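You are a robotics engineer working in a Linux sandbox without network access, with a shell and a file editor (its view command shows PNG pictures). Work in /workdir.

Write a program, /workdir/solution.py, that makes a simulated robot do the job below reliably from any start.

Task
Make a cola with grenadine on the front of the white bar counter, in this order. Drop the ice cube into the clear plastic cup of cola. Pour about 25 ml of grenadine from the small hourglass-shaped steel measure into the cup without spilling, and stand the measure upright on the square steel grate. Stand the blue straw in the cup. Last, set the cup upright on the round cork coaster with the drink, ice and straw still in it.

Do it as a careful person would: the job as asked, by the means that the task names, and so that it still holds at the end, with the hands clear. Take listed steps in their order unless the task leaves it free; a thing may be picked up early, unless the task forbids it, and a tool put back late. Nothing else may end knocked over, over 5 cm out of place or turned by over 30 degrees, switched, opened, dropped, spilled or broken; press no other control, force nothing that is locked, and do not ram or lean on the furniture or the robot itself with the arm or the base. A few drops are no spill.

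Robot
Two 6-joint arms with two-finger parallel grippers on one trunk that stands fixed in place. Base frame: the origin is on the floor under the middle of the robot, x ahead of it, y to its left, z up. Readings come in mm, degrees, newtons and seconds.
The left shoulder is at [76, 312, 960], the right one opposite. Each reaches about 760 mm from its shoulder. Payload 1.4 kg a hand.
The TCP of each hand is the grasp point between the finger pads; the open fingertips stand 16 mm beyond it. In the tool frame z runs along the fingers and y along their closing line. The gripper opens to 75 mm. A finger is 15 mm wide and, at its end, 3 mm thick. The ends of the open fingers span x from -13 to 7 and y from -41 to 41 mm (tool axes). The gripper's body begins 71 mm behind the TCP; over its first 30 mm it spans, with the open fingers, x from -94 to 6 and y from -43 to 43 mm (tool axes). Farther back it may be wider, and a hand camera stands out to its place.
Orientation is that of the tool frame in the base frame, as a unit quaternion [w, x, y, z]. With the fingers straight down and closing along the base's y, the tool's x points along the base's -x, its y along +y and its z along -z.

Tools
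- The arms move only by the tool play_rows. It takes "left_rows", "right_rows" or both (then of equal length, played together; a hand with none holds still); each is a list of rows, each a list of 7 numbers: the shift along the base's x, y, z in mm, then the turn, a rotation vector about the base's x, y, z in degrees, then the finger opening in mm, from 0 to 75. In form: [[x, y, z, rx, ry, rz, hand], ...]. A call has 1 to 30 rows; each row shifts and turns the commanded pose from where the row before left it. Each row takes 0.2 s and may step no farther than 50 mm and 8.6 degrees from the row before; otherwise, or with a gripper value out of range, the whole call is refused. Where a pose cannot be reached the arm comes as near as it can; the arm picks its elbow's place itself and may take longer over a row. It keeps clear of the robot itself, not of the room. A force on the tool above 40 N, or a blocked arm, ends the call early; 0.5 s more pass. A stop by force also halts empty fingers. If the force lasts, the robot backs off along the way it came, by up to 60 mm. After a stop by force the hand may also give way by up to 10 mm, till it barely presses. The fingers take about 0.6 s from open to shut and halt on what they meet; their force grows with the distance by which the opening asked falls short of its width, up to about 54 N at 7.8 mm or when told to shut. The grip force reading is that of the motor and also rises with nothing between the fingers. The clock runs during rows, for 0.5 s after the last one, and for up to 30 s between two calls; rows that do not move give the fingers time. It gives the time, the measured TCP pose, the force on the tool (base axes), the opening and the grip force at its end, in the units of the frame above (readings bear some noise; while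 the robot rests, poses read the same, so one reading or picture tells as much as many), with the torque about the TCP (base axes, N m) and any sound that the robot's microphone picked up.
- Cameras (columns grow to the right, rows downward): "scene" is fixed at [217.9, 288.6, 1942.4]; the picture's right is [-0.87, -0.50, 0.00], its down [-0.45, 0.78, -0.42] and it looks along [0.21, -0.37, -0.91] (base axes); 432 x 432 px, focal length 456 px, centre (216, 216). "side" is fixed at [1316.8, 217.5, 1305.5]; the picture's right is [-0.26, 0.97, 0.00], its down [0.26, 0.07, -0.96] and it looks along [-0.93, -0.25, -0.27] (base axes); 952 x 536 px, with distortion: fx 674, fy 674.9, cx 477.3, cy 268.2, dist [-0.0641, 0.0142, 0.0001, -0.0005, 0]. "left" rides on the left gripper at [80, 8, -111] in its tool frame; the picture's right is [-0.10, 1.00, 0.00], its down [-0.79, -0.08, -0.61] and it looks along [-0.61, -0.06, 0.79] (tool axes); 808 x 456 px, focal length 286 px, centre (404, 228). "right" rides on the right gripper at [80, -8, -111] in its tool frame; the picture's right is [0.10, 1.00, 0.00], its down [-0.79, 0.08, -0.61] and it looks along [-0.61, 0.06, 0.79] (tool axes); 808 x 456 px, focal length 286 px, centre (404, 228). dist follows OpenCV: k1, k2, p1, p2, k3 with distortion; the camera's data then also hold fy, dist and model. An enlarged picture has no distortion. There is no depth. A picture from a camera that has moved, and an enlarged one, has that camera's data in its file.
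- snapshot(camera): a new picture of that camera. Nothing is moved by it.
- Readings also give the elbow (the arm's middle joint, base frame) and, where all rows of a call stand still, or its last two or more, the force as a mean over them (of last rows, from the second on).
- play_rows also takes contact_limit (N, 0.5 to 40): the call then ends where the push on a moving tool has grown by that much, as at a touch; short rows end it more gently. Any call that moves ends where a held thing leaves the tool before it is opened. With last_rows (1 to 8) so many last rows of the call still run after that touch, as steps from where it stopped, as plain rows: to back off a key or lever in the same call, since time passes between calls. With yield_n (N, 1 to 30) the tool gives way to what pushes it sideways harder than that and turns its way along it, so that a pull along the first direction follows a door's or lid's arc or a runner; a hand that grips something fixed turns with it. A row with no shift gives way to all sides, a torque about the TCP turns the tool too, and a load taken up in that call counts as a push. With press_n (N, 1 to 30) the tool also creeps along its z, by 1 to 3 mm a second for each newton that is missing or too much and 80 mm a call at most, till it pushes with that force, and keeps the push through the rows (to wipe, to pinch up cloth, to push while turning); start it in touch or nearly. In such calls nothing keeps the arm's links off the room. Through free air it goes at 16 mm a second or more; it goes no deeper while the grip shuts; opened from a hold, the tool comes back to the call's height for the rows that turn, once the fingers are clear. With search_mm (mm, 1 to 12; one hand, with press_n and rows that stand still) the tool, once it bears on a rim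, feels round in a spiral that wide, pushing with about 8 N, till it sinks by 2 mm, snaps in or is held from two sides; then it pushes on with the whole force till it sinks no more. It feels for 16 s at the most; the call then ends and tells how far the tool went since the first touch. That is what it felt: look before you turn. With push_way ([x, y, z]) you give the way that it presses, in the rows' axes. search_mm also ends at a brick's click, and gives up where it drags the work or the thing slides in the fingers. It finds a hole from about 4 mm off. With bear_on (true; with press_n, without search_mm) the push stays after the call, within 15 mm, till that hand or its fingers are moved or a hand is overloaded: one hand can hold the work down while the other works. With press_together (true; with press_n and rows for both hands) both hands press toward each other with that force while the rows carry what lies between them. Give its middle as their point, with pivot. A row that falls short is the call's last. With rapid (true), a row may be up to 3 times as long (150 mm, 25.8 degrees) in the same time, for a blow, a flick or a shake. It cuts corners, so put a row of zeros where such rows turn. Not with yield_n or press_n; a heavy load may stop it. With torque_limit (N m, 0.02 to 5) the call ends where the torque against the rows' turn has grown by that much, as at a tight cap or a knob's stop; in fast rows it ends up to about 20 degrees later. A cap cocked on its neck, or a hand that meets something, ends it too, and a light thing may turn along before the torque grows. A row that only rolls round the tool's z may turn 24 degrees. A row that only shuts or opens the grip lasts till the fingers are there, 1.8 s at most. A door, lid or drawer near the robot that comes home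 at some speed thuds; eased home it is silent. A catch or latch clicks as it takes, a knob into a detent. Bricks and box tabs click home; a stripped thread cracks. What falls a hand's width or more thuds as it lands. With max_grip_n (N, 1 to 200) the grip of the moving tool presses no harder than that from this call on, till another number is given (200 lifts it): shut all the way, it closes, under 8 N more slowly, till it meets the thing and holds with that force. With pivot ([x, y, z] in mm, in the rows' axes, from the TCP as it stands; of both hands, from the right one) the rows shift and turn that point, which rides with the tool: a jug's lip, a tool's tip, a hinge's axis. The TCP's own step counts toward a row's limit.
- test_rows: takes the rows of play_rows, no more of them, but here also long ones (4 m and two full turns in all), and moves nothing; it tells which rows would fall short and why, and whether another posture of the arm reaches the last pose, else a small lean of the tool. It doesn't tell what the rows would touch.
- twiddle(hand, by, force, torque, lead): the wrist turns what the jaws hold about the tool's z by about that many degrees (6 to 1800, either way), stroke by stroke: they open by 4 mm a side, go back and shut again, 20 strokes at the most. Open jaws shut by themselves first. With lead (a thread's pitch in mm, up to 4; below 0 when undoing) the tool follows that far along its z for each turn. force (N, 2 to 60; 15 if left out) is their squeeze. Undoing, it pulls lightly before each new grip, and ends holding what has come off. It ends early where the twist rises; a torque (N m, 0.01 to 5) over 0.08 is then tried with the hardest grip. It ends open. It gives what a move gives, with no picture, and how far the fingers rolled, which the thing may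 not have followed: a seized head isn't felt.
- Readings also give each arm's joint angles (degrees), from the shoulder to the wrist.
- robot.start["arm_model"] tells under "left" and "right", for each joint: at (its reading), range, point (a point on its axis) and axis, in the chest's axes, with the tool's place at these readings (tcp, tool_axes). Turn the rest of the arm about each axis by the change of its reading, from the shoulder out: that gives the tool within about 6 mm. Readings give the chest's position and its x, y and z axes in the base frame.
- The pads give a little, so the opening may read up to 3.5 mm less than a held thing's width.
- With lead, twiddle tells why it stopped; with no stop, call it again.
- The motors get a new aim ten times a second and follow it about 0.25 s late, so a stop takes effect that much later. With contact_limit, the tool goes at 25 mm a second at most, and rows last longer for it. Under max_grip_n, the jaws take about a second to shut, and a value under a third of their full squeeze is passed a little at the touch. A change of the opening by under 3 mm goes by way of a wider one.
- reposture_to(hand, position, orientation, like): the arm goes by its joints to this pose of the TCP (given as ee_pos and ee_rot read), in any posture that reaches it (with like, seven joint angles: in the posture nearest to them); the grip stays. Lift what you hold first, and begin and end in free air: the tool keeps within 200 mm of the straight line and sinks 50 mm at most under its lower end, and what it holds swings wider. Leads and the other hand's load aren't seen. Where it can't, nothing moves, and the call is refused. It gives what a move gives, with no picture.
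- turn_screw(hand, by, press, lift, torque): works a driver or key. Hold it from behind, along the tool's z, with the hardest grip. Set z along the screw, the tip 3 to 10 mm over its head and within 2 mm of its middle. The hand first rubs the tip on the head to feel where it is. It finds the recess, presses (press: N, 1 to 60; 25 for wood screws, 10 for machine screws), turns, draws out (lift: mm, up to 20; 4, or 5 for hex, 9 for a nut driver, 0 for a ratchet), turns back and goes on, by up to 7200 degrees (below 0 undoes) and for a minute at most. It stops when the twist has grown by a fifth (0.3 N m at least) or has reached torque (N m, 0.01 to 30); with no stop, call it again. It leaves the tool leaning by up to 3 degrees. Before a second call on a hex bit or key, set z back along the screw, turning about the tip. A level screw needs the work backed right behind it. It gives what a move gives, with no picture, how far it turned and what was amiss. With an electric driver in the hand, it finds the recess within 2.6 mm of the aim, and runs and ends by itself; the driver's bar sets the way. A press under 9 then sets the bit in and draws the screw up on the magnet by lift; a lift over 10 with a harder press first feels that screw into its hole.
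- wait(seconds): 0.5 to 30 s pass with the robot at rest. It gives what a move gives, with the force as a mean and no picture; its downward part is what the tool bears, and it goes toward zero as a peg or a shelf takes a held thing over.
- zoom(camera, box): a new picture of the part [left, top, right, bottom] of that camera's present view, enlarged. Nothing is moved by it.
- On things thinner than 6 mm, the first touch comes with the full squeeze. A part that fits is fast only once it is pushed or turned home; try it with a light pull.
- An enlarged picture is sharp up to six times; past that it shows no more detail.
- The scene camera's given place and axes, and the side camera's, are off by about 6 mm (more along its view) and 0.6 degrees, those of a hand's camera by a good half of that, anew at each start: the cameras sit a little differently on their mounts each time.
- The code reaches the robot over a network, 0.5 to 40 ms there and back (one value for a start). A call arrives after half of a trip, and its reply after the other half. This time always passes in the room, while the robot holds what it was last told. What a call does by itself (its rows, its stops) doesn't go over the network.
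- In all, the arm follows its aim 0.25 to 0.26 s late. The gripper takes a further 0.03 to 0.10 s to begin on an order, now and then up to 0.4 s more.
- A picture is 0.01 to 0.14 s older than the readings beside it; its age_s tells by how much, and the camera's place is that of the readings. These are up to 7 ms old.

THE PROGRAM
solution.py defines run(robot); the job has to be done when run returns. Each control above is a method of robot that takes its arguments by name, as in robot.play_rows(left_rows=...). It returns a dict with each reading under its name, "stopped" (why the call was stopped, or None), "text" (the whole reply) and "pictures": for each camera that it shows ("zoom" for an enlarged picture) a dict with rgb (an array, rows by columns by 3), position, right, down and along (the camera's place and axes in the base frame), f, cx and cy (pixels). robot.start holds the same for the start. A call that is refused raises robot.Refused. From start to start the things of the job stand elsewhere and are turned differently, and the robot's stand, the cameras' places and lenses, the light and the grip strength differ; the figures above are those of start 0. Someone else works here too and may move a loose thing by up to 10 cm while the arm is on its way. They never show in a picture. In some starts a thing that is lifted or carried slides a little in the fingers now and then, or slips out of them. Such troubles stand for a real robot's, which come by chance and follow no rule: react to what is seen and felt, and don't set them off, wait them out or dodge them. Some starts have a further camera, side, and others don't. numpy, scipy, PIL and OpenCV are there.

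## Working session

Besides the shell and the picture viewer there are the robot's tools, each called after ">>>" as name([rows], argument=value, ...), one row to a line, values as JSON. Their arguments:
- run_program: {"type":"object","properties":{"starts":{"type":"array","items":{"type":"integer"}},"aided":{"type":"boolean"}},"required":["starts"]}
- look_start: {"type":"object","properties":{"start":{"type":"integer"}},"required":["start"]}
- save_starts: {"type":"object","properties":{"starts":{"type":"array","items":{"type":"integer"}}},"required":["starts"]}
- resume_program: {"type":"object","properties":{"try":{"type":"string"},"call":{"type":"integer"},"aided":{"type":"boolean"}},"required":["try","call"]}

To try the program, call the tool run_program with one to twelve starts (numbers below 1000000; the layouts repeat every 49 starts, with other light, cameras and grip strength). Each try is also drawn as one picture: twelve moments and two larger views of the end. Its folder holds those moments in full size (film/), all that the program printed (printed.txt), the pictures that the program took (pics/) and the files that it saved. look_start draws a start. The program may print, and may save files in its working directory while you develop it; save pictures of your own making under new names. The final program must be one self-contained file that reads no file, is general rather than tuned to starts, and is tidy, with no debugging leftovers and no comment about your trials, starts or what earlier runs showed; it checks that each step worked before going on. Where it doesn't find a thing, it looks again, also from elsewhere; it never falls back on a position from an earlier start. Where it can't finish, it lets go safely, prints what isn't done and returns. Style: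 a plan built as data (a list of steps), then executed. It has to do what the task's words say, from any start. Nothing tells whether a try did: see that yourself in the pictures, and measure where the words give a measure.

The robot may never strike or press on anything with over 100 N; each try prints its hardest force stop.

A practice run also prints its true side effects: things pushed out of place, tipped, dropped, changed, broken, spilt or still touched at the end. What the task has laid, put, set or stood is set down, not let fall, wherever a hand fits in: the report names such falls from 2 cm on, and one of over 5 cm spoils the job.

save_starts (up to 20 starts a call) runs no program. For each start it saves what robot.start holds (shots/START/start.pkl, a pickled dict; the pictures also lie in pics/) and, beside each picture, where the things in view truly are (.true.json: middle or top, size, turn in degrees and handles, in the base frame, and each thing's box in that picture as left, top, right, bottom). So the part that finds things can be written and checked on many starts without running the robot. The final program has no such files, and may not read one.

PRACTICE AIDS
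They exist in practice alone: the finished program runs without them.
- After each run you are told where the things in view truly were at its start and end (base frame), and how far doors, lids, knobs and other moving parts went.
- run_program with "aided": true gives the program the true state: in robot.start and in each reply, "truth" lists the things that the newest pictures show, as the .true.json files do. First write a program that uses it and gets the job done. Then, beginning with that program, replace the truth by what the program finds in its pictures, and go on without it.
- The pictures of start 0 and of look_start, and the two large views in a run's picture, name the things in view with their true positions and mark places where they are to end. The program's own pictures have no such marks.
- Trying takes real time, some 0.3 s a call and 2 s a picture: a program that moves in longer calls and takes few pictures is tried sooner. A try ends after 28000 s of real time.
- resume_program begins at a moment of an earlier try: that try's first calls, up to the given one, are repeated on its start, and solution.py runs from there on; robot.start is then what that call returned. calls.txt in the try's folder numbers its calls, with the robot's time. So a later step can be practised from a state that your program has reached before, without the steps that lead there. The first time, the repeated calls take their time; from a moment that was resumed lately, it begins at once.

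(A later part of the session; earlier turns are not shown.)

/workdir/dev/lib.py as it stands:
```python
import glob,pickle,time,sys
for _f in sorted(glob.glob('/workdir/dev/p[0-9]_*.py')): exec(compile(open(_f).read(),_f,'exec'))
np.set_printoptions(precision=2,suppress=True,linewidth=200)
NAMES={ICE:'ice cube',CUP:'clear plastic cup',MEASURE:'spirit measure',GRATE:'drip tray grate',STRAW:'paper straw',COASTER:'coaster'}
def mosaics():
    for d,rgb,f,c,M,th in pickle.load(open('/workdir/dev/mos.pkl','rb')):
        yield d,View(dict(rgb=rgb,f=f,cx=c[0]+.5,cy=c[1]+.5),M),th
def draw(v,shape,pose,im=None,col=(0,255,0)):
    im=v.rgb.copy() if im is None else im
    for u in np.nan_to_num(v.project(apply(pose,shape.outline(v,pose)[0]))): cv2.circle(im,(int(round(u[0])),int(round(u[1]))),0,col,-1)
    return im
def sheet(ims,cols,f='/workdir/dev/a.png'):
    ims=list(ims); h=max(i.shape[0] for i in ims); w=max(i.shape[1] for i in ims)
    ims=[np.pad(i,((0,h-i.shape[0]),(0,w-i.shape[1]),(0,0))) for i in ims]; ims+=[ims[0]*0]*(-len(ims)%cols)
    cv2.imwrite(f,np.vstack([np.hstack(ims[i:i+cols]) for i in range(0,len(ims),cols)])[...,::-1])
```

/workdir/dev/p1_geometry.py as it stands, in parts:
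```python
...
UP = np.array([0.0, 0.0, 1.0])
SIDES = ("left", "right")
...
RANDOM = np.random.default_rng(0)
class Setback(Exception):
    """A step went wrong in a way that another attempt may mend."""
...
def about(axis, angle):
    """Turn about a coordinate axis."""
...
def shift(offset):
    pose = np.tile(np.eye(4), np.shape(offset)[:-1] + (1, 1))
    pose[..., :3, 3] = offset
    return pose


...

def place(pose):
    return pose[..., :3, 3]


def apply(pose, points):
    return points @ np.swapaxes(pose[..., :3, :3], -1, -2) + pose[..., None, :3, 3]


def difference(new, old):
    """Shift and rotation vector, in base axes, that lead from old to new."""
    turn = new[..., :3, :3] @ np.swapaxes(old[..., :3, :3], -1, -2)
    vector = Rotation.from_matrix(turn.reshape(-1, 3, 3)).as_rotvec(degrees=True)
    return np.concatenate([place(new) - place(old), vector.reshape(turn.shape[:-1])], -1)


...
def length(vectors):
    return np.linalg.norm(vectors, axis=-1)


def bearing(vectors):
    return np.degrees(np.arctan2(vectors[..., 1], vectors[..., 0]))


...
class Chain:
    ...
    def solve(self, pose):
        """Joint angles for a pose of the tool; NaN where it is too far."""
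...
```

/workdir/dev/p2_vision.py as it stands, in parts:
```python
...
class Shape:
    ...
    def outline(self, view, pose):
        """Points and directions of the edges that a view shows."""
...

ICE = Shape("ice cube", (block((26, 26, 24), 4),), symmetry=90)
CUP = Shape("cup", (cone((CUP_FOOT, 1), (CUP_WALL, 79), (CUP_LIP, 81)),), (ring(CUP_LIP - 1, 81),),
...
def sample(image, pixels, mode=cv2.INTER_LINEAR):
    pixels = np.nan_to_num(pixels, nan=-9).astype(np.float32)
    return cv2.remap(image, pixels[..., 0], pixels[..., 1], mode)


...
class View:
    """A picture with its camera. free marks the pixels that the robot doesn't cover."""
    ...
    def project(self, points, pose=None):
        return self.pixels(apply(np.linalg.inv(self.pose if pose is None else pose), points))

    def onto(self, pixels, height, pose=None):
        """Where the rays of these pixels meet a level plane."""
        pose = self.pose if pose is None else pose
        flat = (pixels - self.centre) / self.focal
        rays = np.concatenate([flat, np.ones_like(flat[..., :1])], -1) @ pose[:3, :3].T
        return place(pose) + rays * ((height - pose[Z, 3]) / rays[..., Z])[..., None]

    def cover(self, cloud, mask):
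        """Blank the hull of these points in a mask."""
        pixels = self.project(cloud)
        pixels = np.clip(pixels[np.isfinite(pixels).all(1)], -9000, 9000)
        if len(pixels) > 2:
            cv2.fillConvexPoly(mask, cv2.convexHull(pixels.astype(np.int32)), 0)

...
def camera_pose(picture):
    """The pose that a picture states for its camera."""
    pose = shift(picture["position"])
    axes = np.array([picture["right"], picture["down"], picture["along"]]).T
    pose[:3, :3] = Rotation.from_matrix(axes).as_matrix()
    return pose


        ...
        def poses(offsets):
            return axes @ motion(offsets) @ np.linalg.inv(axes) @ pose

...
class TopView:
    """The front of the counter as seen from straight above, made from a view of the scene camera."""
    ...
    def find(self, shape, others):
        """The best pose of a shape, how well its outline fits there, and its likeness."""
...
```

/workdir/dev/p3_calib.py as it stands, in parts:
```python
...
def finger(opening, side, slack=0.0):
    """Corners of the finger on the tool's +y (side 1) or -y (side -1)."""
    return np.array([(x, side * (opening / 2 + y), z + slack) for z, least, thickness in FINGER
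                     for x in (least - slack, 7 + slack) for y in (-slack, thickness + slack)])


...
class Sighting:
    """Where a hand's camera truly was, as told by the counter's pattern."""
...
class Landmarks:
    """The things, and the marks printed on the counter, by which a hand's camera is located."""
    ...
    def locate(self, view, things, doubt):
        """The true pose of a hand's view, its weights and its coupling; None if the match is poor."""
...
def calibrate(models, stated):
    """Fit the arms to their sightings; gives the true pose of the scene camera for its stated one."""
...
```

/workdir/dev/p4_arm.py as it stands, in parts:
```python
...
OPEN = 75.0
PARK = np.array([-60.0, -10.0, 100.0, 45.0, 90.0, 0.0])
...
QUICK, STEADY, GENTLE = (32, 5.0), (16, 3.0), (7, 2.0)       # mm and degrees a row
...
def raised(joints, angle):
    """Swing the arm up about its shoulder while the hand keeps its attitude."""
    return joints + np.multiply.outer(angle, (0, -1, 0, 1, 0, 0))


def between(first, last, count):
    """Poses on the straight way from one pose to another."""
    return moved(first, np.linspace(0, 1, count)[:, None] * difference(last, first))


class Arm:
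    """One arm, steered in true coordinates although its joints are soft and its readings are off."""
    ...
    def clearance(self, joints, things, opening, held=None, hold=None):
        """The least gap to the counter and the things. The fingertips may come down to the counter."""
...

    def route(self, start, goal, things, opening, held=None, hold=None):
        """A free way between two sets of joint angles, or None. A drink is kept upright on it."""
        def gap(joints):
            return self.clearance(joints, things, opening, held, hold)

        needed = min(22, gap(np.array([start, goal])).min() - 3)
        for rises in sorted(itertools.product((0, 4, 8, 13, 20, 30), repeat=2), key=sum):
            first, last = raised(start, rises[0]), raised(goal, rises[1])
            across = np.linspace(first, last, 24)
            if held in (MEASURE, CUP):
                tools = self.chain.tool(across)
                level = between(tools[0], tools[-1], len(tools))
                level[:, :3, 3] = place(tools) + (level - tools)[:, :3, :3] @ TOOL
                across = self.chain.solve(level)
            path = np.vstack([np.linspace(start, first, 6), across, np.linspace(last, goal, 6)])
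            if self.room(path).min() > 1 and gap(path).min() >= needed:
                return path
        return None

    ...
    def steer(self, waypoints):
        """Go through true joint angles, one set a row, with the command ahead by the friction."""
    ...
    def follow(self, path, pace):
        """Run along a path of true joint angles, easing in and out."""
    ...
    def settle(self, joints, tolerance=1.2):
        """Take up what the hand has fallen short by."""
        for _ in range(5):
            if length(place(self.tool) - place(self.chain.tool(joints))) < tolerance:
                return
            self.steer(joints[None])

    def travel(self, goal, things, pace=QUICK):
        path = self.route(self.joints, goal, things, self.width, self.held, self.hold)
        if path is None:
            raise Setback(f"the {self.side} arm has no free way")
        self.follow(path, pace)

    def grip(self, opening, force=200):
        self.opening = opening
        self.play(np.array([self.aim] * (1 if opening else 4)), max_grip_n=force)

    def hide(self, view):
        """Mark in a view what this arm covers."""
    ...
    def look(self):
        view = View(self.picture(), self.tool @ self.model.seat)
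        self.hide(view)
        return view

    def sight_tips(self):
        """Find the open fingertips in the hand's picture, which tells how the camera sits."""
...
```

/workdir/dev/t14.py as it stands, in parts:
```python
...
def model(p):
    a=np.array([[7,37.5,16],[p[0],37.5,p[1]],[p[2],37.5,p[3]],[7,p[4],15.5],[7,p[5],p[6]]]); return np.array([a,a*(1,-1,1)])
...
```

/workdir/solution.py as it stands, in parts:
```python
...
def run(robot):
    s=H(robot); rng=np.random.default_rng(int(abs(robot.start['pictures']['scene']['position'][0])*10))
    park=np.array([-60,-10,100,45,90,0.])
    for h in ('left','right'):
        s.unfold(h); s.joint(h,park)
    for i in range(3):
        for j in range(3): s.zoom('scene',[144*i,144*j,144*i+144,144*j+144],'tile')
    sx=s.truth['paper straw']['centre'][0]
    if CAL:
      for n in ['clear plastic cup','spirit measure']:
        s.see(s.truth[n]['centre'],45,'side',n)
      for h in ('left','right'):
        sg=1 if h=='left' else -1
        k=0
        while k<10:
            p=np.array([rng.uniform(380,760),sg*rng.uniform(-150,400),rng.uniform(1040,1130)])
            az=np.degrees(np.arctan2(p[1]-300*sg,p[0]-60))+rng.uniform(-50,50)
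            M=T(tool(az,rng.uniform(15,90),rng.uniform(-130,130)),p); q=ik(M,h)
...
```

```bash
cd /workdir/dev; cat > p5_bar.py <<'E'

# ---------------------------------------------------------------- the scene

@dataclass
class Choice:
    """A way to do something: its merit, and true joint angles for each of its poses."""
    merit: float
    joints: np.ndarray


class Bar:
    """The robot's arms and what it knows of the things on the counter."""
    SEARCH_ORDER = (COASTER, CUP, MEASURE, GRATE, STRAW, ICE)
    LEAST_SCORE = {COASTER: 0.45, CUP: 0.4, MEASURE: 0.4, GRATE: 0.42, STRAW: 0.6, ICE: 0.5}

    def __init__(self, robot):
        self.robot = robot
        self.arms = [Arm(robot, side) for side in SIDES]
        self.overview = View(robot.start["pictures"]["scene"], camera_pose(robot.start["pictures"]["scene"]))
        self.stated = self.overview.pose
        self.things = {}
        self.loose = list(self.SEARCH_ORDER)        # what is to be found on the bare counter
        self.landmarks = None

    def without(self, *shapes):
        return {shape: pose for shape, pose in self.things.items() if shape not in shapes}

    def scene_view(self, picture):
        view = View(picture, self.overview.pose)
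        for arm in self.arms:
            arm.hide(view)
        return view

    def zoom(self, box):
        return self.robot.zoom(camera="scene", box=[int(edge) for edge in box])["pictures"]["zoom"]

    def close_up(self, points):
        """An enlarged view of the scene camera that takes in these points."""
        pixels, size = self.overview.project(points), len(self.overview.rgb)
        side = int(np.clip(np.ptp(pixels, axis=0).max() + 24, size / 6, size))
        corner = np.clip((pixels.min(0) + pixels.max(0) - side) // 2, 0, size - side)
        return self.scene_view(self.zoom([*corner, *(corner + side)]))

    def mosaic(self):
        size = len(self.overview.rgb) // 3
        tiles = [[self.zoom(size * np.array([column, row, column + 1, row + 1])) for column in range(3)]
                 for row in range(3)]
        rgb = np.vstack([np.hstack([tile["rgb"] for tile in row]) for row in tiles])
        return self.scene_view({**tiles[0][0], "rgb": rgb})

    def park(self):
        for arm in self.arms:
            if np.abs(arm.reading - PARK).max() > 8:
                arm.travel(PARK, self.things)

    def unfold(self):
        """Take the hands up past the counter's edge, and out of the scene camera's way."""
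        for arm in self.arms:
            tool = arm.tool
            arm.follow(arm.chain.solve(between(tool, shift(UP * max(0, 1010 - tool[Z, 3])) @ tool, 8)), QUICK)
            arm.follow(np.linspace(arm.joints, PARK, 20), QUICK)

    def survey(self):
        """Find everything that lies on the counter."""
        self.park()
        view = self.mosaic()
        top, found = TopView(view), self.without(*self.loose)
        for shape in self.loose:
            found[shape], score, _ = top.find(shape, found)
            if score < self.LEAST_SCORE[shape]:
                raise Setback(f"the {shape.name} is not to be seen")
        self.things = found
        self.landmarks = Landmarks(view, found)

    def sight(self, arm, view, doubt=0.3):
        """Improve the calibration with a picture from a hand, and set that view's pose right."""
        located = self.landmarks.locate(view, self.things, doubt)
        if located:
            arm.model.sightings.append(Sighting(arm.links, *located[:2], self.overview.pose, located[2]))
            pose = calibrate([one.model for one in self.arms], self.stated)

            def corrected(points):
                return self.overview.onto(self.overview.project(points), points[:, Z], pose)

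            for shape, old in self.things.items():
                middle = apply(old, shape.cloud).mean(0, keepdims=True)
                self.things[shape] = shift((corrected(middle) - middle)[0]) @ old
            self.landmarks.marks = corrected(self.landmarks.marks[0]), self.landmarks.marks[1]
            self.overview.pose = self.landmarks.scene.pose = pose
        view.pose = arm.tool @ arm.model.seat

    def viewpoints(self, arm, count):
        """Postures, as unlike as can be, from which a hand's camera sees much of the things."""
        spots = np.array([place(pose) for pose in self.things.values()])
        draw = RANDOM.uniform((360, -600, 1060, -50, 25, -70), (760, 600, 1150, 50, 85, 70), (4000, 6))
        headings = bearing(draw[:, :3] - arm.chain.root) + draw[:, 3]
        tools = shift(draw[:, :3]) @ pointing(headings, draw[:, 4]) @ about(Z, draw[:, 5])
        joints = arm.chain.solve(tools)
        tools, joints = tools[arm.room(joints) > 8], joints[arm.room(joints) > 8]
        blank = View(self.robot.start["pictures"][arm.side], arm.model.seat)
        for side in (1, -1):
            blank.cover(finger(OPEN, side, 4), blank.free)
        blank.cover(PALM, blank.free)
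        local = apply(np.linalg.inv(tools), spots + 20 * UP)
        shown = sample(cv2.erode(blank.free, np.ones((21, 21)), borderValue=0), blank.project(local), cv2.INTER_NEAREST)
        worth = (shown * np.minimum(1, 300 / length(local - place(arm.model.seat)))).sum(1)
        worth *= arm.clearance(joints, self.things, OPEN) > 45
        novelty = np.full(len(joints), 60.0)
        for _ in range(count):
            chosen = joints[np.argmax(worth * novelty)]
            novelty = np.minimum(novelty, length(joints - chosen))
            yield chosen

    def calibrate_arms(self):
        for arm in self.arms:
            arm.grip(OPEN)
            for joints in self.viewpoints(arm, 10):
                arm.travel(joints, self.things, leeway=40)
                if arm.model.tips is None:
                    arm.sight_tips()
                self.sight(arm, arm.look(), 1 if len(arm.model.sightings) < 2 else 0.5)
                if len(arm.model.sightings) >= 6 and (length(arm.model.misfits) < 6).sum() >= 6:
                    break
            else:
                raise Setback(f"the {arm.side} camera's pictures don't agree")
            self.park()

    def best(self, arm, tools, costs, opening, things, held=None, hold=None, rises=()):
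        """The best of some sequences of tool poses, or None. It begins with its first pose raised."""
        joints = arm.chain.solve(tools)
        joints = np.concatenate([raised(joints[:, :1], np.array(rises, float)), joints], 1)
        room = arm.room(joints).min(1)
        merits = np.where(room > 2, np.minimum(room, 12) - costs, -np.inf)
        order = np.argsort(-merits)[:(room > 2).sum()]
        choice = None
        for first in range(0, len(order), 25):
            batch = order[first:first + 25]
            if choice and choice.merit > merits[batch[0]] - 2:
                break
            gaps = arm.clearance(joints[batch], things, opening, held, hold).min(1)
            totals = np.where(gaps > 3, merits[batch] - 1.5 * np.maximum(0, 11 - gaps), -np.inf)
            if totals.max() > (choice.merit if choice else -np.inf):
                choice = Choice(totals.max(), joints[batch[np.argmax(totals)]])
        return choice

E
cat > p6_task.py <<'E'

# ----------------------------------------------------------------- handling

def grid(*choices):
    """Every combination of some lists of numbers, as one array for each list."""
    return [np.ravel(axis).astype(float) for axis in np.meshgrid(*choices, indexing="ij")]


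def vectors(x, y, z):
    return np.stack(np.broadcast_arrays(x, y, z), -1).astype(float)


@dataclass(frozen=True)
class Grasp:
    """How a thing is picked up."""
    shape: Shape
    tools: np.ndarray       # tool poses in the thing's frame,
    costs: np.ndarray       # and how much each is disliked
    opening: float
    force: float
    widths: tuple           # between which the fingers come to rest on it


def ice_grasp():
    pitch, short = grid((30, 33, 36, 40, 46, 54, 62, 72, 82), (0, 4, 8))
    sine, cosine = np.sin(np.radians(pitch)), np.cos(np.radians(pitch))
    tools = shift(vectors(-6 * cosine - short, 0, 4 + 0.8 * short + 16 * sine + 7 * cosine)) @ pointing(0, pitch)
    return Grasp(ICE, tools, 1.5 * short + 0.15 * np.abs(pitch - 66), 62, 15, (18, 38))


def measure_grasp():
    pitch = np.array([12.0, 16, 20, 25, 30, 36, 44])
    tools = shift(vectors(0 * pitch, 0, MEASURE_HEIGHT - 15)) @ pointing(0, pitch)
    return Grasp(MEASURE, tools, 0.1 * np.abs(pitch - 25), OPEN, 25, (34, 48))


def straw_grasp():
    pitch, along = grid((50, 58, 66, 74, 82, 90), (-62, -50, 50, 62))
    sine, cosine = np.sin(np.radians(pitch)), np.cos(np.radians(pitch))
    tools = shift(vectors(along - 13 * cosine, 0, 0.3 + 16 * sine + 7 * cosine)) @ pointing(0, pitch)
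    return Grasp(STRAW, tools, 0.25 * (90 - pitch) + 0.1 * (62 - np.abs(along)), 36, 10, (2.5, 10))


def cup_grasp():
    pitch, side = grid((32, 40, 50, 60, 70, 80), (1, -1))
    tools = shift(vectors(0, side * (CUP_WALL - 1), CUP_HEIGHT - 8)) @ about(X, -5 * side) @ pointing(0, pitch)
    return Grasp(CUP, tools, 0.2 * np.abs(pitch - 70), 34, 15, (0.5, 16))


def upright_at(spots, hold):
    """Tool poses that stand a round thing on each of these spots, every way round."""
    index, turn = grid(range(len(spots)), range(0, 360, 10))
    return shift(np.asarray(spots, float)[index.astype(int)]) @ about(Z, turn) @ np.linalg.inv(hold), index.astype(int)


def askew(arm, tools):
    """How much each pose makes the wrist turn aside, as a cost."""
    joints = np.nan_to_num(arm.chain.solve(tools))
    return 0.03 * np.abs(joints[..., 4] - 90) + 0.02 * np.abs(joints[..., 5])


class Bartender(Bar):
    """Picks things up and puts them where they belong."""

    def way_to_pick(self, arm, grasp, tool):
        shape = grasp.shape
        if shape is ICE:
            turn, skew = grid(range(0, 360, 90), range(-35, 36, 7))
        else:
            turn, skew = grid(range(0, 360, shape.symmetry or 10), [0])
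        tools = self.things[shape] @ about(Z, turn + skew) @ tool
        return self.best(arm, tools[:, None], askew(arm, tools) + 0.012 * skew ** 2, grasp.opening, self.things,
                         rises=(7, 4, 2, 1))

    def way_to_drop_ice(self, arm, hold):
        heading, pitch, depth = grid(range(-45, 46, 15), (35, 45, 55, 65, 75), (0, 8, 16, 24))
        cup = place(self.things[CUP])
        tools = pointing(bearing(cup - arm.chain.root) + heading, pitch)
        tools[:, :3, 3] = cup + vectors(0, 0, CUP_HEIGHT - depth) - apply(tools @ hold, 12 * UP[None])[:, 0]
        sequence = shift(vectors(0, 0, (depth[:, None] + 32) * (1, 0.5, 0))) @ tools[:, None]
        return self.best(arm, sequence, askew(arm, tools) - 0.3 * depth, 38, self.without(ICE), ICE, hold)

    def way_to_pour(self, arm, hold):
        tilts = np.array([0.0, 12, 24, 36, 48, 60, 72, 84])
        heading, aside, extra = grid(range(-75, 76, 15), (0, -20, 20, -35, 35, -50, 50, -62, 62), (0, 10))
        cup = place(self.things[CUP])
        lips = vectors(-np.interp(tilts, (0, 12, 48, 84), (24, 20, 12, 8)), 0,
                       CUP_HEIGHT + np.interp(tilts, (0, 12, 48, 84), (62, 56, 28, 18)) + extra[:, None])
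        toward = about(Z, bearing(cup - arm.chain.root) + heading + aside)[:, None]
        facing = bearing(np.linalg.inv(hold)[:3, Z])
        measures = (shift(cup) @ toward @ shift(lips) @ about(Y, tilts) @ shift((-MEASURE_RIM, 0, -MEASURE_HEIGHT))
                    @ about(Z, -aside - facing)[:, None])
        tools = measures @ np.linalg.inv(hold)
        costs = askew(arm, tools[:, 0]) + 0.003 * aside ** 2 + 0.3 * extra
        return self.best(arm, tools, costs, 2 * MEASURE_RIM, self.without(MEASURE), MEASURE, hold)

    def way_to_stand(self, arm, hold, shape, support, offsets, opening):
        spots = apply(self.things[support], vectors(*offsets, support.height))
        tools, index = upright_at(spots, hold)
        costs = askew(arm, tools) + 0.25 * np.hypot(*offsets)[index]
        return self.best(arm, tools[:, None], costs, opening, self.without(shape, STRAW if shape is CUP else None),
                         rises=(4, 2))

    def way_to_grate(self, arm, hold):
        return self.way_to_stand(arm, hold, MEASURE, GRATE, grid(*[(0, -20, 20, -38, 38)] * 2), OPEN)

    def way_to_coaster(self, arm, hold):
        return self.way_to_stand(arm, hold, CUP, COASTER, grid([0], [0]), 34)

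    def way_to_insert(self, arm, hold):
        spot, twist, roll = grid(range(0, 360, 30), (0, -35, 35, -65, 65), range(0, 360, 15))
        cup = place(self.things[CUP])
        foot = cup + apply(about(Z, spot), np.array([[21.0, 0, 3]]))[:, 0]
        axis = cup + apply(about(Z, spot + twist), np.array([[27.0, 0, CUP_HEIGHT]]))[:, 0] - foot
        end = -np.sign(np.linalg.inv(hold)[X, 3])
        lean = np.degrees(np.arctan2(length(axis[:, :2]), axis[:, Z]))
        straws = (shift(foot) @ about(Z, bearing(axis)) @ about(Y, lean) @ about(Z, roll) @ about(Y, 90 * end)
                  @ shift((-end * STRAW_LENGTH / 2, 0, -STRAW_WIDTH / 2)))
        tools = straws @ np.linalg.inv(hold)
        sequence = shift(vectors(0, 0, np.array([100, 65, 30, 0]))) @ tools[:, None]
        return self.best(arm, sequence, askew(arm, tools) + 0.02 * np.abs(twist), 20, self.without(STRAW))

    def choose(self, grasp, later):
        """The arm and the tool pose that suit both the picking and what comes later."""
        options = []
        for arm in self.arms:
            for tool, cost in zip(grasp.tools, grasp.costs):
                pick = self.way_to_pick(arm, grasp, tool)
                if pick:
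                    options.append((pick.merit - cost, arm, tool))
        best = (-np.inf, None, None)
        for merit, arm, tool in sorted(options, key=lambda option: -option[0]):
            if merit + 14 * len(later) < best[0]:
                break
            for way in later:
                choice = way(arm, np.linalg.inv(tool))
                if choice is None:
                    break
                merit += choice.merit
            else:
                best = max(best, (merit, arm, tool), key=lambda option: option[0])
        if best[1] is None:
            raise Setback(f"no hand can do it with the {grasp.shape.name} where it is")
        return best[1:]

    def pick(self, grasp, later):
        shape = grasp.shape
        arm, tool = self.choose(grasp, later)
        arm.grip(grasp.opening)
        for stop in (0, 1):
            way = self.way_to_pick(arm, grasp, tool)
            arm.travel(way.joints[stop], self.things, STEADY if stop else QUICK)
            view = arm.look()
            self.sight(arm, view)
            pose, score = fit([view], shape, self.things[shape], (3, 3, 0, 0, 0, 4 if shape.symmetry else 0))
            if score > 0.35:
                self.things[shape] = pose
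        way = self.way_to_pick(arm, grasp, tool)
        arm.follow(way.joints[2:-1], GENTLE)
        arm.settle(way.joints[-2])
        arm.follow(way.joints[-1:], GENTLE)
        arm.settle(way.joints[-1])
        arm.grip(0, grasp.force)
        if not grasp.widths[0] < arm.width < grasp.widths[1]:
            raise Setback(f"the fingers missed the {shape.name}")
        arm.held, arm.hold = shape, np.linalg.inv(arm.chain.tool(way.joints[-1])) @ self.things.pop(shape)
        arm.follow(way.joints[-2:0:-1], GENTLE)
        return arm

    def lower(self, arm, joints):
        """Come down onto a pose, and a little past it, till the hand feels the thing bear."""
        arm.follow(raised(joints, 0.8)[None], GENTLE)
        arm.settle(raised(joints, 0.8))
        for rise in np.arange(0.55, -1.3, -0.25):
            arm.steer(raised(joints, rise)[None])
            if arm.tool[Z, 3] - arm.chain.tool(raised(joints, rise))[Z, 3] > 2.5:
                return

    def release(self, arm, opening):
        self.things[arm.held] = arm.tool @ arm.hold
        arm.held = None
        arm.grip(opening)

    def drop_ice(self):
        arm = self.pick(ice_grasp(), [self.way_to_drop_ice])
        way = self.way_to_drop_ice(arm, arm.hold)
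        arm.travel(way.joints[0], self.things)
        self.sight(arm, arm.look())
        way = self.way_to_drop_ice(arm, arm.hold)
        arm.travel(way.joints[0], self.things)
        arm.settle(way.joints[0])
        arm.follow(way.joints[1:], GENTLE)
        self.release(arm, 38)
        del self.things[ICE]
        self.loose.remove(ICE)
        arm.follow(way.joints[::-1], STEADY)
        self.park()

    def pour(self):
        arm = self.pick(measure_grasp(), [self.way_to_pour, self.way_to_grate])
        way = self.way_to_pour(arm, arm.hold)
        arm.travel(way.joints[0], self.things, STEADY)
        arm.settle(way.joints[0])
        arm.look()
        for joints in way.joints[1:]:
            arm.follow(joints[None], (7, 1.2))
            self.robot.wait(seconds=1)
        arm.follow(way.joints[::-1], STEADY)
        way = self.way_to_grate(arm, arm.hold)
        arm.travel(way.joints[0], self.things, STEADY)
        arm.look()
        self.lower(arm, way.joints[-1])
        self.release(arm, OPEN)
        self.loose.remove(MEASURE)
        arm.follow(way.joints[::-1], STEADY)
        self.park()

    def insert_straw(self):
        arm = self.pick(straw_grasp(), [self.way_to_insert])
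        arm.look()
        way = self.way_to_insert(arm, arm.hold)
        arm.travel(way.joints[0], self.things)
        arm.settle(way.joints[0])
        arm.look()
        arm.follow(way.joints[1:-1], GENTLE)
        self.lower(arm, way.joints[-1])
        self.release(arm, 24)
        self.loose.remove(STRAW)
        arm.follow(arm.chain.solve(arm.tool @ shift(vectors(0, 0, -np.arange(10, 51, 10)))), STEADY)
        self.park()

    def serve(self):
        arm = self.pick(cup_grasp(), [self.way_to_coaster])
        del self.things[STRAW]
        way = self.way_to_coaster(arm, arm.hold)
        arm.travel(way.joints[0], self.things, STEADY)
        arm.look()
        self.lower(arm, way.joints[-1])
        self.release(arm, 34)
        arm.follow(raised(way.joints[-1], np.arange(1, 13)), STEADY)
        self.park()


def run(robot):
    bar = Bartender(robot)
    for step in (bar.unfold, bar.survey, bar.calibrate_arms, bar.drop_ice, bar.pour, bar.insert_straw, bar.serve):
        try:
            step()
        except Setback as setback:
            print("not done:", setback)
            return
E
python - <<'E'
s=open('p1_geometry.py').read()
s=s.replace('''def place(pose):''','''def pointing(heading, pitch):
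    """The tool's attitude with its fingers level, pointing this way and so far below the horizon."""
    return about(Z, heading) @ about(Y, 90 + pitch)


def place(pose):''')
open('p1_geometry.py','w').write(s)
s=open('p4_arm.py').read()
s=s.replace("def route(self, start, goal, things, opening, held=None, hold=None):","def route(self, start, goal, things, opening, held=None, hold=None, leeway=22):").replace("min(22, gap","min(leeway, gap")
s=s.replace("def travel(self, goal, things, pace=QUICK):","def travel(self, goal, things, pace=QUICK, leeway=22):").replace("self.width, self.held, self.hold)","self.width, self.held, self.hold, leeway)")
open('p4_arm.py','w').write(s)
E
cat > t16.py <<'E'
from lib import *
# offline planning on all layouts
L=np.load('layouts.npy'); st=pickle.load(open('../shots/0/start.pkl','rb'))
class R: start=st
def bar_for(i):
    b=Bartender(R); b.things={s:shift((l[0],l[1],900))@about(Z,0 if s is STRAW else l[2]) for s,l in zip((ICE,CUP,MEASURE,GRATE,STRAW,COASTER),L[i])}; return b
if __name__=='__main__':
  for i in eval(sys.argv[1]):
    b=bar_for(i); out=[]; t0=time.time()
    for g,later in ((ice_grasp(),[b.way_to_drop_ice]),(measure_grasp(),[b.way_to_pour,b.way_to_grate]),(straw_grasp(),[b.way_to_insert]),(cup_grasp(),[b.way_to_coaster])):
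        try:
            arm,tool=b.choose(g,later); ws=[b.way_to_pick(arm,g,tool)]+[w(arm,np.linalg.inv(tool)) for w in later]
            out.append(f"{arm.side[0]}{np.degrees(np.arcsin(-tool[2,2])):.0f}:"+','.join('%.0f'%w.merit for w in ws))
        except Setback as e: out.append('FAIL')
        if g.shape is MEASURE: b.things[MEASURE]=shift((0,0,14))@b.things[GRATE]
        else: b.things.pop(g.shape)
    print(i,*out,'%.0fs'%(time.time()-t0),end=' | ',flush=True)
E
export OMP_NUM_THREADS=1 OPENBLAS_NUM_THREADS=1; python t16.py "range(0,49,2)" > o1.txt 2>&1 & python t16.py "range(1,49,2)" > o2.txt 2>&1; wait; cat o1.txt o2.txt
```

```text
0 l62:11,12 FAIL l82:9,12 r60:12,12 1s | 2 l62:12,12 FAIL l82:9,12 r60:12,12 1s | 4 l62:11,12 FAIL l82:9,12 r50:12,12 1s | 6 l62:11,12 FAIL l82:9,12 l50:12,12 1s | 8 r36:-11,14 FAIL l82:9,12 r60:12,12 1s | 10 l46:9,12 FAIL l82:9,12 r69:11,12 1s | 12 l46:11,13 FAIL l82:9,12 r60:12,12 1s | 14 l62:11,11 FAIL l82:9,12 l50:12,12 0s | 16 FAIL FAIL l82:9,7 l40:8,11 0s | 18 l46:11,13 FAIL l74:9,11 l69:11,12 1s | 20 l62:12,12 FAIL l82:9,12 r50:12,12 1s | 22 l62:11,12 FAIL l82:9,12 r50:12,12 1s | 24 FAIL FAIL l74:9,5 l40:8,12 0s | 26 r54:12,12 FAIL l82:9,12 r50:12,12 0s | 28 l40:9,12 FAIL l82:8,12 r69:11,12 1s | 30 l62:11,11 FAIL l66:9,11 r60:12,12 1s | 32 r62:12,11 FAIL l82:9,12 r50:12,12 1s | 34 l40:2,13 FAIL l74:8,8 l69:11,12 0s | 36 l40:11,12 FAIL l82:9,7 r50:12,12 0s | 38 FAIL FAIL l66:8,11 r60:12,12 0s | 40 l62:11,11 FAIL l82:9,12 r50:12,12 1s | 42 l72:11,12 FAIL l82:9,12 r69:10,12 1s | 44 r46:12,12 FAIL l82:9,12 r50:12,12 1s | 46 FAIL FAIL l74:9,7 r40:8,12 0s | 48 FAIL FAIL l74:9,7 r50:12,12 0s | 1 l46:11,9 FAIL l66:9,11 l40:8,12 0s | 3 l62:11,11 FAIL l74:9,11 l50:12,12 1s | 5 l62:11,11 FAIL l82:9,12 r60:12,12 1s | 7 l54:11,9 FAIL l82:9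,12 r50:12,12 0s | 9 l62:10,11 FAIL l82:9,12 l40:8,12 1s | 11 FAIL FAIL l82:8,12 r40:8,12 0s | 13 l40:11,9 FAIL l82:8,12 r60:12,12 0s | 15 l54:12,12 FAIL l82:9,12 r60:12,12 1s | 17 l72:10,10 FAIL l82:9,12 l50:12,12 1s | 19 r40:7,12 FAIL l82:9,7 r60:12,12 0s | 21 l62:11,12 FAIL l82:9,12 l60:12,12 1s | 23 r40:11,12 FAIL l82:9,12 r50:12,12 1s | 25 l46:12,9 FAIL l82:8,12 r60:12,12 1s | 27 l62:12,12 FAIL l82:9,12 l60:12,12 1s | 29 l46:11,12 FAIL l82:9,12 r69:11,12 1s | 31 l62:12,9 FAIL l82:9,12 l50:9,12 0s | 33 FAIL FAIL l74:9,8 l50:12,12 0s | 35 r72:10,12 FAIL l82:8,12 r69:11,12 1s | 37 r46:10,13 FAIL l82:9,12 r69:11,12 1s | 39 FAIL FAIL l74:9,7 r50:12,12 0s | 41 l62:11,12 FAIL l74:9,8 l60:12,12 0s | 43 l54:12,9 FAIL l82:9,12 r50:11,12 0s | 45 l46:11,9 FAIL l82:8,12 r60:12,12 0s | 47 r54:12,13 FAIL l82:8,12 r60:12,12 1s | 
```

```bash
cd /workdir/dev; cat > t17.py <<'E'
from t16 import *
b=bar_for(0); g=measure_grasp(); arm=b.arms[1]
for tool in g.tools:
    h=np.linalg.inv(tool); print([None if w is None else round(w.merit) for w in (b.way_to_pick(arm,g,tool),b.way_to_pour(arm,h),b.way_to_grate(arm,h))],end=' ')
old=b.best
def spy(arm,tools,costs,opening,things,held=None,hold=None,rises=()):
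    q=arm.chain.solve(tools); ok=arm.room(q).min(1)>2; print('\nreach',ok.sum(),len(ok))
    G=arm.clearance(q[ok],things,opening,held,hold); G0=arm.clearance(q[ok],things,opening); k=np.argsort(-G.min(1))[:4]; print(G[k]); print(G0[k],np.flatnonzero(ok)[k])
b.best=spy; b.way_to_pour(arm,np.linalg.inv(g.tools[3]))
E
python t17.py
```

```text
[None, None, 11] [4, None, 12] [12, None, 12] [12, None, 12] [12, None, 12] [12, None, 12] [12, None, 12] 
reach 52 198
[[ 3.78  2.66 11.01 18.84 19.8  20.77 22.65 24.33]
 [ 3.78  2.66 11.01 18.84 19.8  20.77 22.65 24.33]
 [ 3.78  2.66 11.01 18.84 19.8  20.77 22.65 24.33]
 [ 3.78  2.66 11.01 18.84 19.8  20.77 22.65 24.33]]
[[46.56 40.71 32.55 25.6  19.8  20.77 22.65 24.33]
 [46.56 40.71 32.55 25.6  19.8  20.77 22.65 24.33]
 [46.56 40.71 32.55 25.6  19.8  20.77 22.65 24.33]
 [46.56 40.71 32.55 25.6  19.8  20.77 22.65 24.33]] [171  25 153  61]
```

```bash
cd /workdir/dev; python - <<'E'
s=open('p6_task.py').read()
s=s.replace('''        lips = vectors(-np.interp(tilts, (0, 12, 48, 84), (24, 20, 12, 8)), 0,
                       CUP_HEIGHT + np.interp(tilts, (0, 12, 48, 84), (62, 56, 28, 18)) + extra[:, None])''','''        back, above = np.array([(42, 27, 19, 14, 11, 9, 8, 8), (54, 52, 46, 38, 30, 22, 18, 16)])
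        lips = vectors(-back, 0, CUP_HEIGHT + above + extra[:, None])''')
open('p6_task.py','w').write(s)
E
python t17.py | tail -8 | head -1
export OMP_NUM_THREADS=1 OPENBLAS_NUM_THREADS=1; sed -i 's/out.append(f"{arm/(g.shape is MEASURE) and out.append(f"{arm/; s/except Setback as e: out.append(.FAIL.)/except Setback as e: out.append("FAIL"+g.shape.name[0])/' t16.py; python t16.py "range(0,49,2)" > o1.txt 2>&1 & python t16.py "range(1,49,2)" > o2.txt 2>&1; wait; cat o1.txt o2.txt
```

```text
[[10.07  8.99 10.87 12.82 12.39  8.69  9.48 13.01]
0 r20:12,3,12 1s | 2 r25:12,2,12 1s | 4 r20:12,-1,12 1s | 6 r25:12,-1,12 1s | 8 r25:12,2,12 1s | 10 r20:11,5,12 1s | 12 r25:12,2,12 1s | 14 r20:12,-4,12 0s | 16 FAILi FAILm 0s | 18 l20:11,5,7 1s | 20 r25:12,-1,12 1s | 22 r20:12,-1,12 1s | 24 FAILi FAILm 0s | 26 r20:12,-1,12 1s | 28 r20:12,5,12 1s | 30 r25:12,2,12 1s | 32 r25:12,-1,12 1s | 34 l20:11,5,9 0s | 36 r20:12,-0,12 0s | 38 FAILi r25:12,2,12 0s | 40 r20:12,-1,12 1s | 42 r20:11,3,12 1s | 44 r20:11,-0,12 1s | 46 FAILi r20:12,-4,12 0s | 48 FAILi r20:12,-1,12 0s | 1 l20:10,-4,5 0s | 3 l20:12,-0,12 1s | 5 r20:12,4,12 1s | 7 r20:12,-1,12 0s | 9 r20:12,-1,12 1s | 11 FAILi r20:12,-4,12 0s | 13 r20:12,3,12 0s | 15 r36:11,3,12 1s | 17 r20:12,-4,12 1s | 19 r25:12,2,12 1s | 21 r20:12,3,12 1s | 23 r20:12,-1,12 1s | 25 r20:12,3,12 1s | 27 r25:12,2,12 1s | 29 r25:12,4,12 1s | 31 FAILm 0s | 33 FAILi FAILm 0s | 35 r25:12,5,12 1s | 37 r20:12,5,12 0s | 39 FAILi r20:12,-1,12 0s | 41 l16:5,5,-11 0s | 43 r20:12,-1,12 0s | 45 r20:12,3,12 0s | 47 r25:12,3,12 1s | 
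```

```bash
cd /workdir/dev
cat > build.sh <<'E'
#!/bin/bash
cd /workdir/dev; cat p[0-9]_*.py > ../solution.py
if [ "$1" != final ]; then cat dbg.py ${2:-/dev/null} >> ../solution.py; fi
python -c "import ast;ast.parse(open('/workdir/solution.py').read())"; wc -l ../solution.py
E
chmod +x build.sh; cat > dbg.py <<'E'


# ======== dev instrumentation (not part of the final program)
import pickle, time, traceback
np.set_printoptions(precision=1, suppress=True, linewidth=200)
_N = {'ice cube': ICE, 'clear plastic cup': CUP, 'spirit measure': MEASURE, 'drip tray grate': GRATE, 'paper straw': STRAW, 'coaster': COASTER}
class D:
    truth = {}; t = 0; bar = None; n = 0; side = False; robot = None; keep = []; told = {}
def say(*a): print(f'[{D.t:.0f}]', *a)
class Proxy:
    def __init__(s, r): s._r = r; s.start = r.start; s.Refused = r.Refused; s.calls = 0; s._note(r.start)
    def _note(s, r):
        D.t = r.get('time', D.t)
        for t in r.get('truth') or []:
            k = _N.get(t['name'])
            if not k: continue
            D.truth[k] = t; old = D.told.setdefault(k, t)
            held = D.bar and any(a.held is k for a in D.bar.arms)
            if held: D.told[k] = t
            elif length(np.subtract(t['centre'], old['centre'])) > 2.5:
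                say('  MOVED', k.name, np.subtract(t['centre'], old['centre']), 'tilt', t.get('tilt'), 'hands', [int(length(place(a.tool) - old['centre'])) for a in D.bar.arms] if D.bar else ''); D.told[k] = t
        for k, v in r.items():
            if k not in s.start and 'allow' not in k and 'mean' not in k and k not in ('age_s',): say('  reply', k, str(v)[:150])
        if r.get('stopped'): say('  STOPPED', r['stopped'])
        return r
    def __getattr__(s, name):
        f = getattr(s._r, name)
        def g(**k): s.calls += 1; return s._note(f(**k))
        return g
def rel(k):
    "true centre of k in the frame the program uses (aligned by the coaster and cup)"
    t = D.truth.get(k)
    if not t: return None
    return np.array(t['centre']) + D.off(t['centre'])
def align():
    ks = [k for k in D.bar.things if k in D.truth]
    if len(ks) < 3: D.off = lambda c: np.zeros(3); return
    A = np.array([[*D.truth[k]['centre'][:2], 1] for k in ks]); B = np.array([place(D.bar.things[k])[:2] for k in ks]) - A[:, :2]
    m = A[:, :2].mean(0); W = np.linalg.lstsq(np.vstack([np.c_[A[:, :2] - m, A[:, 2]], [[40, 0, 0], [0, 40, 0]]]), np.vstack([B, np.zeros((2, 2))]), rcond=None)[0]
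    D.off = lambda c: np.r_[np.r_[np.array(c[:2]) - m, 1] @ W, 0]
D.off = lambda c: np.zeros(3)
def centre(k, pose): return apply(pose, UP[None] * k.height / 2)[0]
def err(k, pose):
    if k not in D.truth: return ''
    ax = X if k is STRAW else Z
    return f"{k.name} est-true {centre(k, pose) - rel(k)} tilt {np.degrees(np.arccos(abs(pose[Z, ax]))):.0f}/{D.truth[k].get('tilt')}"
def savepic(tag, view, marks=()):
    im = view.rgb.copy()
    for k, p in marks:
        for u in np.nan_to_num(view.project(apply(p, k.outline(view, p)[0]))): cv2.circle(im, (int(u[0] + .5), int(u[1] + .5)), 1, (0, 255, 0), -1)
    D.n += 1; cv2.imwrite(f'd{D.n:03d}_{tag}.jpg', im[..., ::-1]); return D.n
def side(tag, point, half=110):
    if not D.side: return
    p = D.robot.start['pictures']['side']; v = View(p, camera_pose(p)); h = half * v.focal / length(point - place(v.pose))
    u = np.clip(v.project(np.array(point)[None])[0], (1.8 * h, h), np.array(p['rgb'].shape[1::-1]) - (1.8 * h, h))
    z = D.robot.zoom(camera='side', box=[int(u[0] - 1.77 * h), int(u[1] - h), int(u[0] + 1.77 * h), int(u[1] + h)])['pictures']['zoom']
    savepic('side_' + tag, View(z, camera_pose(z))); D.keep.append(dict(tag='side_' + tag, pic=z, truth=dict(D.truth)))
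def wrap(owner, name):
    def deco(f):
        old = owner[name] if isinstance(owner, dict) else getattr(owner, name)
        new = lambda *a, **k: f(old, *a, **k)
        owner.__setitem__(name, new) if isinstance(owner, dict) else setattr(owner, name, new)
    return deco
@wrap(Bar, '__init__')
def _(old, s, r): old(s, r); D.bar = s
@wrap(Bar, 'calibrate_arms')
def _(old, s):
    old(s); align()
    for a in s.arms: say('cal', a.side, a.model.values[:6], a.model.values[12:18], 'chi', length(a.model.misfits))
@wrap(Bar, 'sight')
def _(old, s, arm, view, *a):
    t0 = arm.tool; n = len(arm.model.sightings); view.score = 0; old(s, arm, view, *a)
    if n >= 6: align(); say('sight %.2f' % view.score, 'chi %.1f' % length(arm.model.misfits[-1]), difference(arm.tool, t0))
@wrap(Arm, 'look')
def _(old, s):
    v = old(s); th = dict(D.bar.things)
    if s.held: th[s.held] = s.tool @ s.hold
    D.keep.append(dict(tag='hand', side=s.side, rgb=v.rgb, focal=v.focal, centre=v.centre, pose=v.pose, free=v.free, tool=s.tool, held=s.held and s.held.name, things={k.name: p for k, p in th.items()}, truth={k.name: (rel(k), D.truth[k]) for k in D.truth}))
    if len(s.model.sightings) >= 6: savepic('hand', v, th.items())
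    return v
_infind = []
@wrap(TopView, 'find')
def _(old, *a):
    _infind.append(1); r = old(*a); _infind.pop(); return r
@wrap(globals(), 'fit')
def _(old, views, shape, pose, *a, **k):
    r = old(views, shape, pose, *a, **k)
    if not _infind and shape is not TIPS: say('fit %.2f' % r[1], difference(r[0], pose), err(shape, r[0]), 'pic', [savepic('fit', v, [(shape, r[0])]) for v in views])
    return r
@wrap(Arm, 'settle')
def _(old, s, joints, *a):
    c = D.robot.calls; e0 = place(s.tool) - place(s.chain.tool(joints)); old(s, joints, *a); e = place(s.tool) - place(s.chain.tool(joints))
    if length(e) > 1.5 or length(e0) > 4: say('settle', e0, '->', e, D.robot.calls - c)
@wrap(Arm, 'grip')
def _(old, s, opening, *a):
    if opening == 0: side('pre', place(s.tool))
    old(s, opening, *a)
    if opening == 0: say('grip', s.side, s.width, 'tcp', place(s.tool), 'q', np.round(s.reading))
@wrap(Bartender, 'pick')
def _(old, s, *a):
    arm = old(s, *a); side('held', place(arm.tool)); say('picked call', D.robot.calls, err(arm.held, arm.tool @ arm.hold)); return arm
@wrap(Bartender, 'release')
def _(old, s, arm, *a):
    side('release', place(arm.tool) - 30 * UP); say('release w', arm.width, err(arm.held, arm.tool @ arm.hold), 'z', D.truth.get(arm.held, {}).get('foot_top_z')); old(s, arm, *a)
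_run = run
def run(robot):
    D.robot = Proxy(robot); t0 = time.time()
    try: _run(D.robot)
    except Exception: traceback.print_exc(file=__import__('sys').stdout)
    say('calls', D.robot.calls, 'real %.0f' % (time.time() - t0))
    for k in D.keep:
        if 'truth' in k: k['truth'] = {getattr(a, 'name', a): b for a, b in k['truth'].items()}
    pickle.dump(D.keep, open('keep.pkl', 'wb'))
E
cat > x1.py <<'E'
D.side = True
@wrap(Arm, 'follow')
def _(old, s, path, pace):
    old(s, path, pace)
    if pace == (7, 1.2): side('pour', place(D.bar.things[CUP]) + 70 * UP, 85); say('pour', err(MEASURE, s.tool @ s.hold), s.width)
@wrap(Bar, 'park')
def _(old, s):
    old(s)
    if s.things:
        side('cup', place(s.things[CUP]) + 41 * UP, 55); v = s.close_up(apply(s.things[CUP], CUP.cloud)); savepic('scene', v)
E
./build.sh dev x1.py
```

```text
1323 ../solution.py
```

>>> run_program(starts=[0], aided=true)

```text
start 0: the program ran to its end; ended at 235 s after 148 calls; force stops 0; side effects: none; picture: runs/010_start0/film.png
truly, at the start (base frame, mm): ice cube middle [529.0, 188.0, 912.0], turned 29.0 degrees; clear plastic cup middle [457.0, 13.0, 941.0], turned 21.0 degrees; spirit measure middle [645.0, -232.0, 944.0], turned -151.0 degrees; drip tray grate middle [459.0, -427.0, 907.0], turned -10.0 degrees; paper straw middle [430.0, 270.0, 904.0], turned -90.0 degrees; cup lane top [457.0, 13.0, 904.0], turned 21.0 degrees; coaster middle [419.0, -133.0, 903.0], turned -37.0 degrees
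truly, at the end (base frame, mm): ice cube middle [456.0, 21.0, 920.0], turned -53.0 degrees; clear plastic cup middle [454.0, 18.0, 941.0], turned 13.0 degrees; spirit measure middle [458.0, -427.0, 958.0], turned 179.0 degrees; drip tray grate middle [459.0, -427.0, 907.0], turned -10.0 degrees; paper straw middle [430.0, 270.0, 904.0], turned -90.0 degrees; cup lane top [454.0, 18.0, 904.0], turned 13.0 degrees; coaster middle [419.0, -133.0, 903.0], turned -37.0 degrees
s own 
[145]   reply 1.00 times; it has an f, cx and cy of its own 
[145] sight 0.39 chi 3.6 [ 1.5 -2.4  2.  -0.  -0.2 -0. ]
[145] fit 0.31 [-1.7 -1.2  0.   0.   0.   0. ] measure est-true [-1.6 -1.1 -0. ] tilt 0/0 pic [16]
[147]   reply 1.00 times; it has an f, cx and cy of its own 
[147] sight 0.37 chi 0.9 [-0.4  0.7 -0.7  0.   0.1 -0. ]
[147] fit 0.32 [-2.2 -0.8  0.   0.   0.   0. ] measure est-true [-2.1 -0.7 -0. ] tilt 0/0 pic [18]
[159] settle [ 1.6 -0.8  4.8] -> [1.3 0.7 3.9] 5
[159]   reply 3.08 times; it has an f, cx and cy of its own 
[162] grip right 42.0 tcp [ 644.6 -229.6  979.9] q [  7.  28.  94. -11.  90.  -2.]
[164]   reply 3.13 times; it has an f, cx and cy of its own 
[164] picked call 104 measure est-true [4.1 0.7 6.6] tilt 2/3
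[172]   MOVED ice cube [-3.  5.  0.] tilt 0 hands [658, 160]
[172]   MOVED cup [-3.  5.  0.] tilt 0 hands [654, 139]
[176] settle [-3.  -3.2 -9.9] -> [-0.4 -0.7  2.3] 5
[176]   reply 1.00 times; it has an f, cx and cy of its own 
[180]   reply 4.43 times; it has an f, cx and cy of its own 
[180] pour measure est-true [ 7.7 -1.7  7.1] tilt 13/13 42.0
[185]   reply 4.43 times; it has an f, cx and cy of its own 
[185] pour measure est-true [ 8.1 -2.   6.4] tilt 25/25 41.8
[189]   reply 4.43 times; it has an f, cx and cy of its own 
[189] pour measure est-true [ 7.8 -2.2  4.5] tilt 36/37 41.8
[194]   reply 4.43 times; it has an f, cx and cy of its own 
[194] pour measure est-true [ 8.8 -2.1  3.5] tilt 48/49 41.8
[199]   reply 4.43 times; it has an f, cx and cy of its own 
[199] pour measure est-true [ 8.3 -1.   1.9] tilt 60/61 41.7
[203]   MOVED ice cube [1. 0. 3.] tilt 5 hands [653, 105]
[203]   reply 4.43 times; it has an f, cx and cy of its own 
[203] pour measure est-true [ 8.1 -1.   0.8] tilt 72/73 41.7
[208]   MOVED ice cube [3. 1. 1.] tilt 5 hands [652, 101]
[208]   reply 4.43 times; it has an f, cx and cy of its own 
[208] pour measure est-true [ 7.2 -0.6 -1.2] tilt 84/85 41.6
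[227]   reply 1.00 times; it has an f, cx and cy of its own 
[232] settle [ 3.1 -1.4  4.8] -> [ 3.  -0.6  4.4] 5
[233]   reply 3.98 times; it has an f, cx and cy of its own 
[233] release w 41.6 measure est-true [ 4.3 -1.6  7.4] tilt 1/1 z [914.0, 1003.0]
[235]   reply right hand out of reach, approached as far as the arm can row 1 (row 1: the arm can't take that pose from this posture; short by 0.0 mm and 4.0 degrees)
not done: the right arm was stopped: right hand out of reach, approached as far as the arm can
[235] calls 148 real 816
```

```bash
cd /workdir; grep -v "reply .* times" runs/010_start0/printed.txt | head -32 | cut -c1-220; ls runs/010_start0 | tr '\n' ' '
```

```text
[90] cal left [-0.2 -0.  -0.5  3.1 -0.   2.9] [-0.   3.6  0.9 -2.3  0.   4.7] chi [1.6 2.5 1.2 1.8 0.9 2.4]
[90] cal right [-0.1 -0.4  0.1  2.3 -2.7  0.4] [ 4.9 -5.3  0.9  2.7 -5.2  0.4] chi [2.1 1.5 2.3 2.  2.4 1. ]
[96] sight 0.73 chi 2.0 [ 0.2  0.3  0.6 -0.1 -0.1  0. ]
[96] fit 0.51 [-0.8 -1.1 -0.   0.   0.  -2.9] ice cube est-true [-1.1 -1.3 -0. ] tilt 0/0 pic [6]
[99] sight 0.71 chi 1.9 [-0.1 -0.1  0.3 -0.   0.  -0. ]
[99] fit 0.52 [ 0.2  0.6 -0.   0.   0.   1.2] ice cube est-true [-0.6 -0.2 -0. ] tilt 0/0 pic [8]
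[106] settle [ 1.5 -0.6  2.4] -> [ 1.6 -1.9  0.6] 5
[112] settle [-1.1  1.4 -3.6] -> [ 0.3 -0.9  0.7] 5
[115] grip left 25.7 tcp [516.7 188.2 924.9] q [ 18.  32.  76.  47. 109.  38.]
[117] picked call 68 ice cube est-true [-1.5  0.3  4. ] tilt 1/1
[122] sight 0.66 chi 2.1 [-0.9  0.6  0.  -0.  -0.   0.1]
[128] settle [1.2 0.2 0.4] -> [-1.4  0.5 -2.7] 5
[131] release w 25.7 ice cube est-true [-0.5  1.9  4.2] tilt 3/4 z [954.0, 980.0]
[132]   MOVED ice cube [ -1.   3. -51.] tilt 0 hands [18, 673]
[145] sight 0.39 chi 3.6 [ 1.5 -2.4  2.  -0.  -0.2 -0. ]
[145] fit 0.31 [-1.7 -1.2  0.   0.   0.   0. ] measure est-true [-1.6 -1.1 -0. ] tilt 0/0 pic [16]
[147] sight 0.37 chi 0.9 [-0.4  0.7 -0.7  0.   0.1 -0. ]
[147] fit 0.32 [-2.2 -0.8  0.   0.   0.   0. ] measure est-true [-2.1 -0.7 -0. ] tilt 0/0 pic [18]
[159] settle [ 1.6 -0.8  4.8] -> [1.3 0.7 3.9] 5
[162] grip right 42.0 tcp [ 644.6 -229.6  979.9] q [  7.  28.  94. -11.  90.  -2.]
[164] picked call 104 measure est-true [4.1 0.7 6.6] tilt 2/3
[172]   MOVED ice cube [-3.  5.  0.] tilt 0 hands [658, 160]
[172]   MOVED cup [-3.  5.  0.] tilt 0 hands [654, 139]
[176] settle [-3.  -3.2 -9.9] -> [-0.4 -0.7  2.3] 5
[180] pour measure est-true [ 7.7 -1.7  7.1] tilt 13/13 42.0
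[185] pour measure est-true [ 8.1 -2.   6.4] tilt 25/25 41.8
[189] pour measure est-true [ 7.8 -2.2  4.5] tilt 36/37 41.8
[194] pour measure est-true [ 8.8 -2.1  3.5] tilt 48/49 41.8
[199] pour measure est-true [ 8.3 -1.   1.9] tilt 60/61 41.7
[203]   MOVED ice cube [1. 0. 3.] tilt 5 hands [653, 105]
[203] pour measure est-true [ 8.1 -1.   0.8] tilt 72/73 41.7
[208]   MOVED ice cube [3. 1. 1.] tilt 5 hands [652, 101]
calls.txt d001_side_cup.jpg d002_scene.jpg d003_side_cup.jpg d004_scene.jpg d005_hand.jpg d006_fit.jpg d007_hand.jpg d008_fit.jpg d009_side_pre.jpg d010_side_held.jpg d011_hand.jpg d012_side_release.jpg d013_side_cup.jpg d014_scene.jpg d015_hand.jpg d016_fit.jpg d017_hand.jpg d018_fit.jpg d019_side_pre.jpg d020_side_held.jpg d021_hand.jpg d022_side_pour.jpg d023_side_pour.jpg d024_side_pour.jpg d025_side_pour.jpg d026_side_pour.jpg d027_side_pour.jpg d028_side_pour.jpg d029_hand.jpg d030_side_release.jpg film film.png keep.pkl pics printed.txt solution.py 
```

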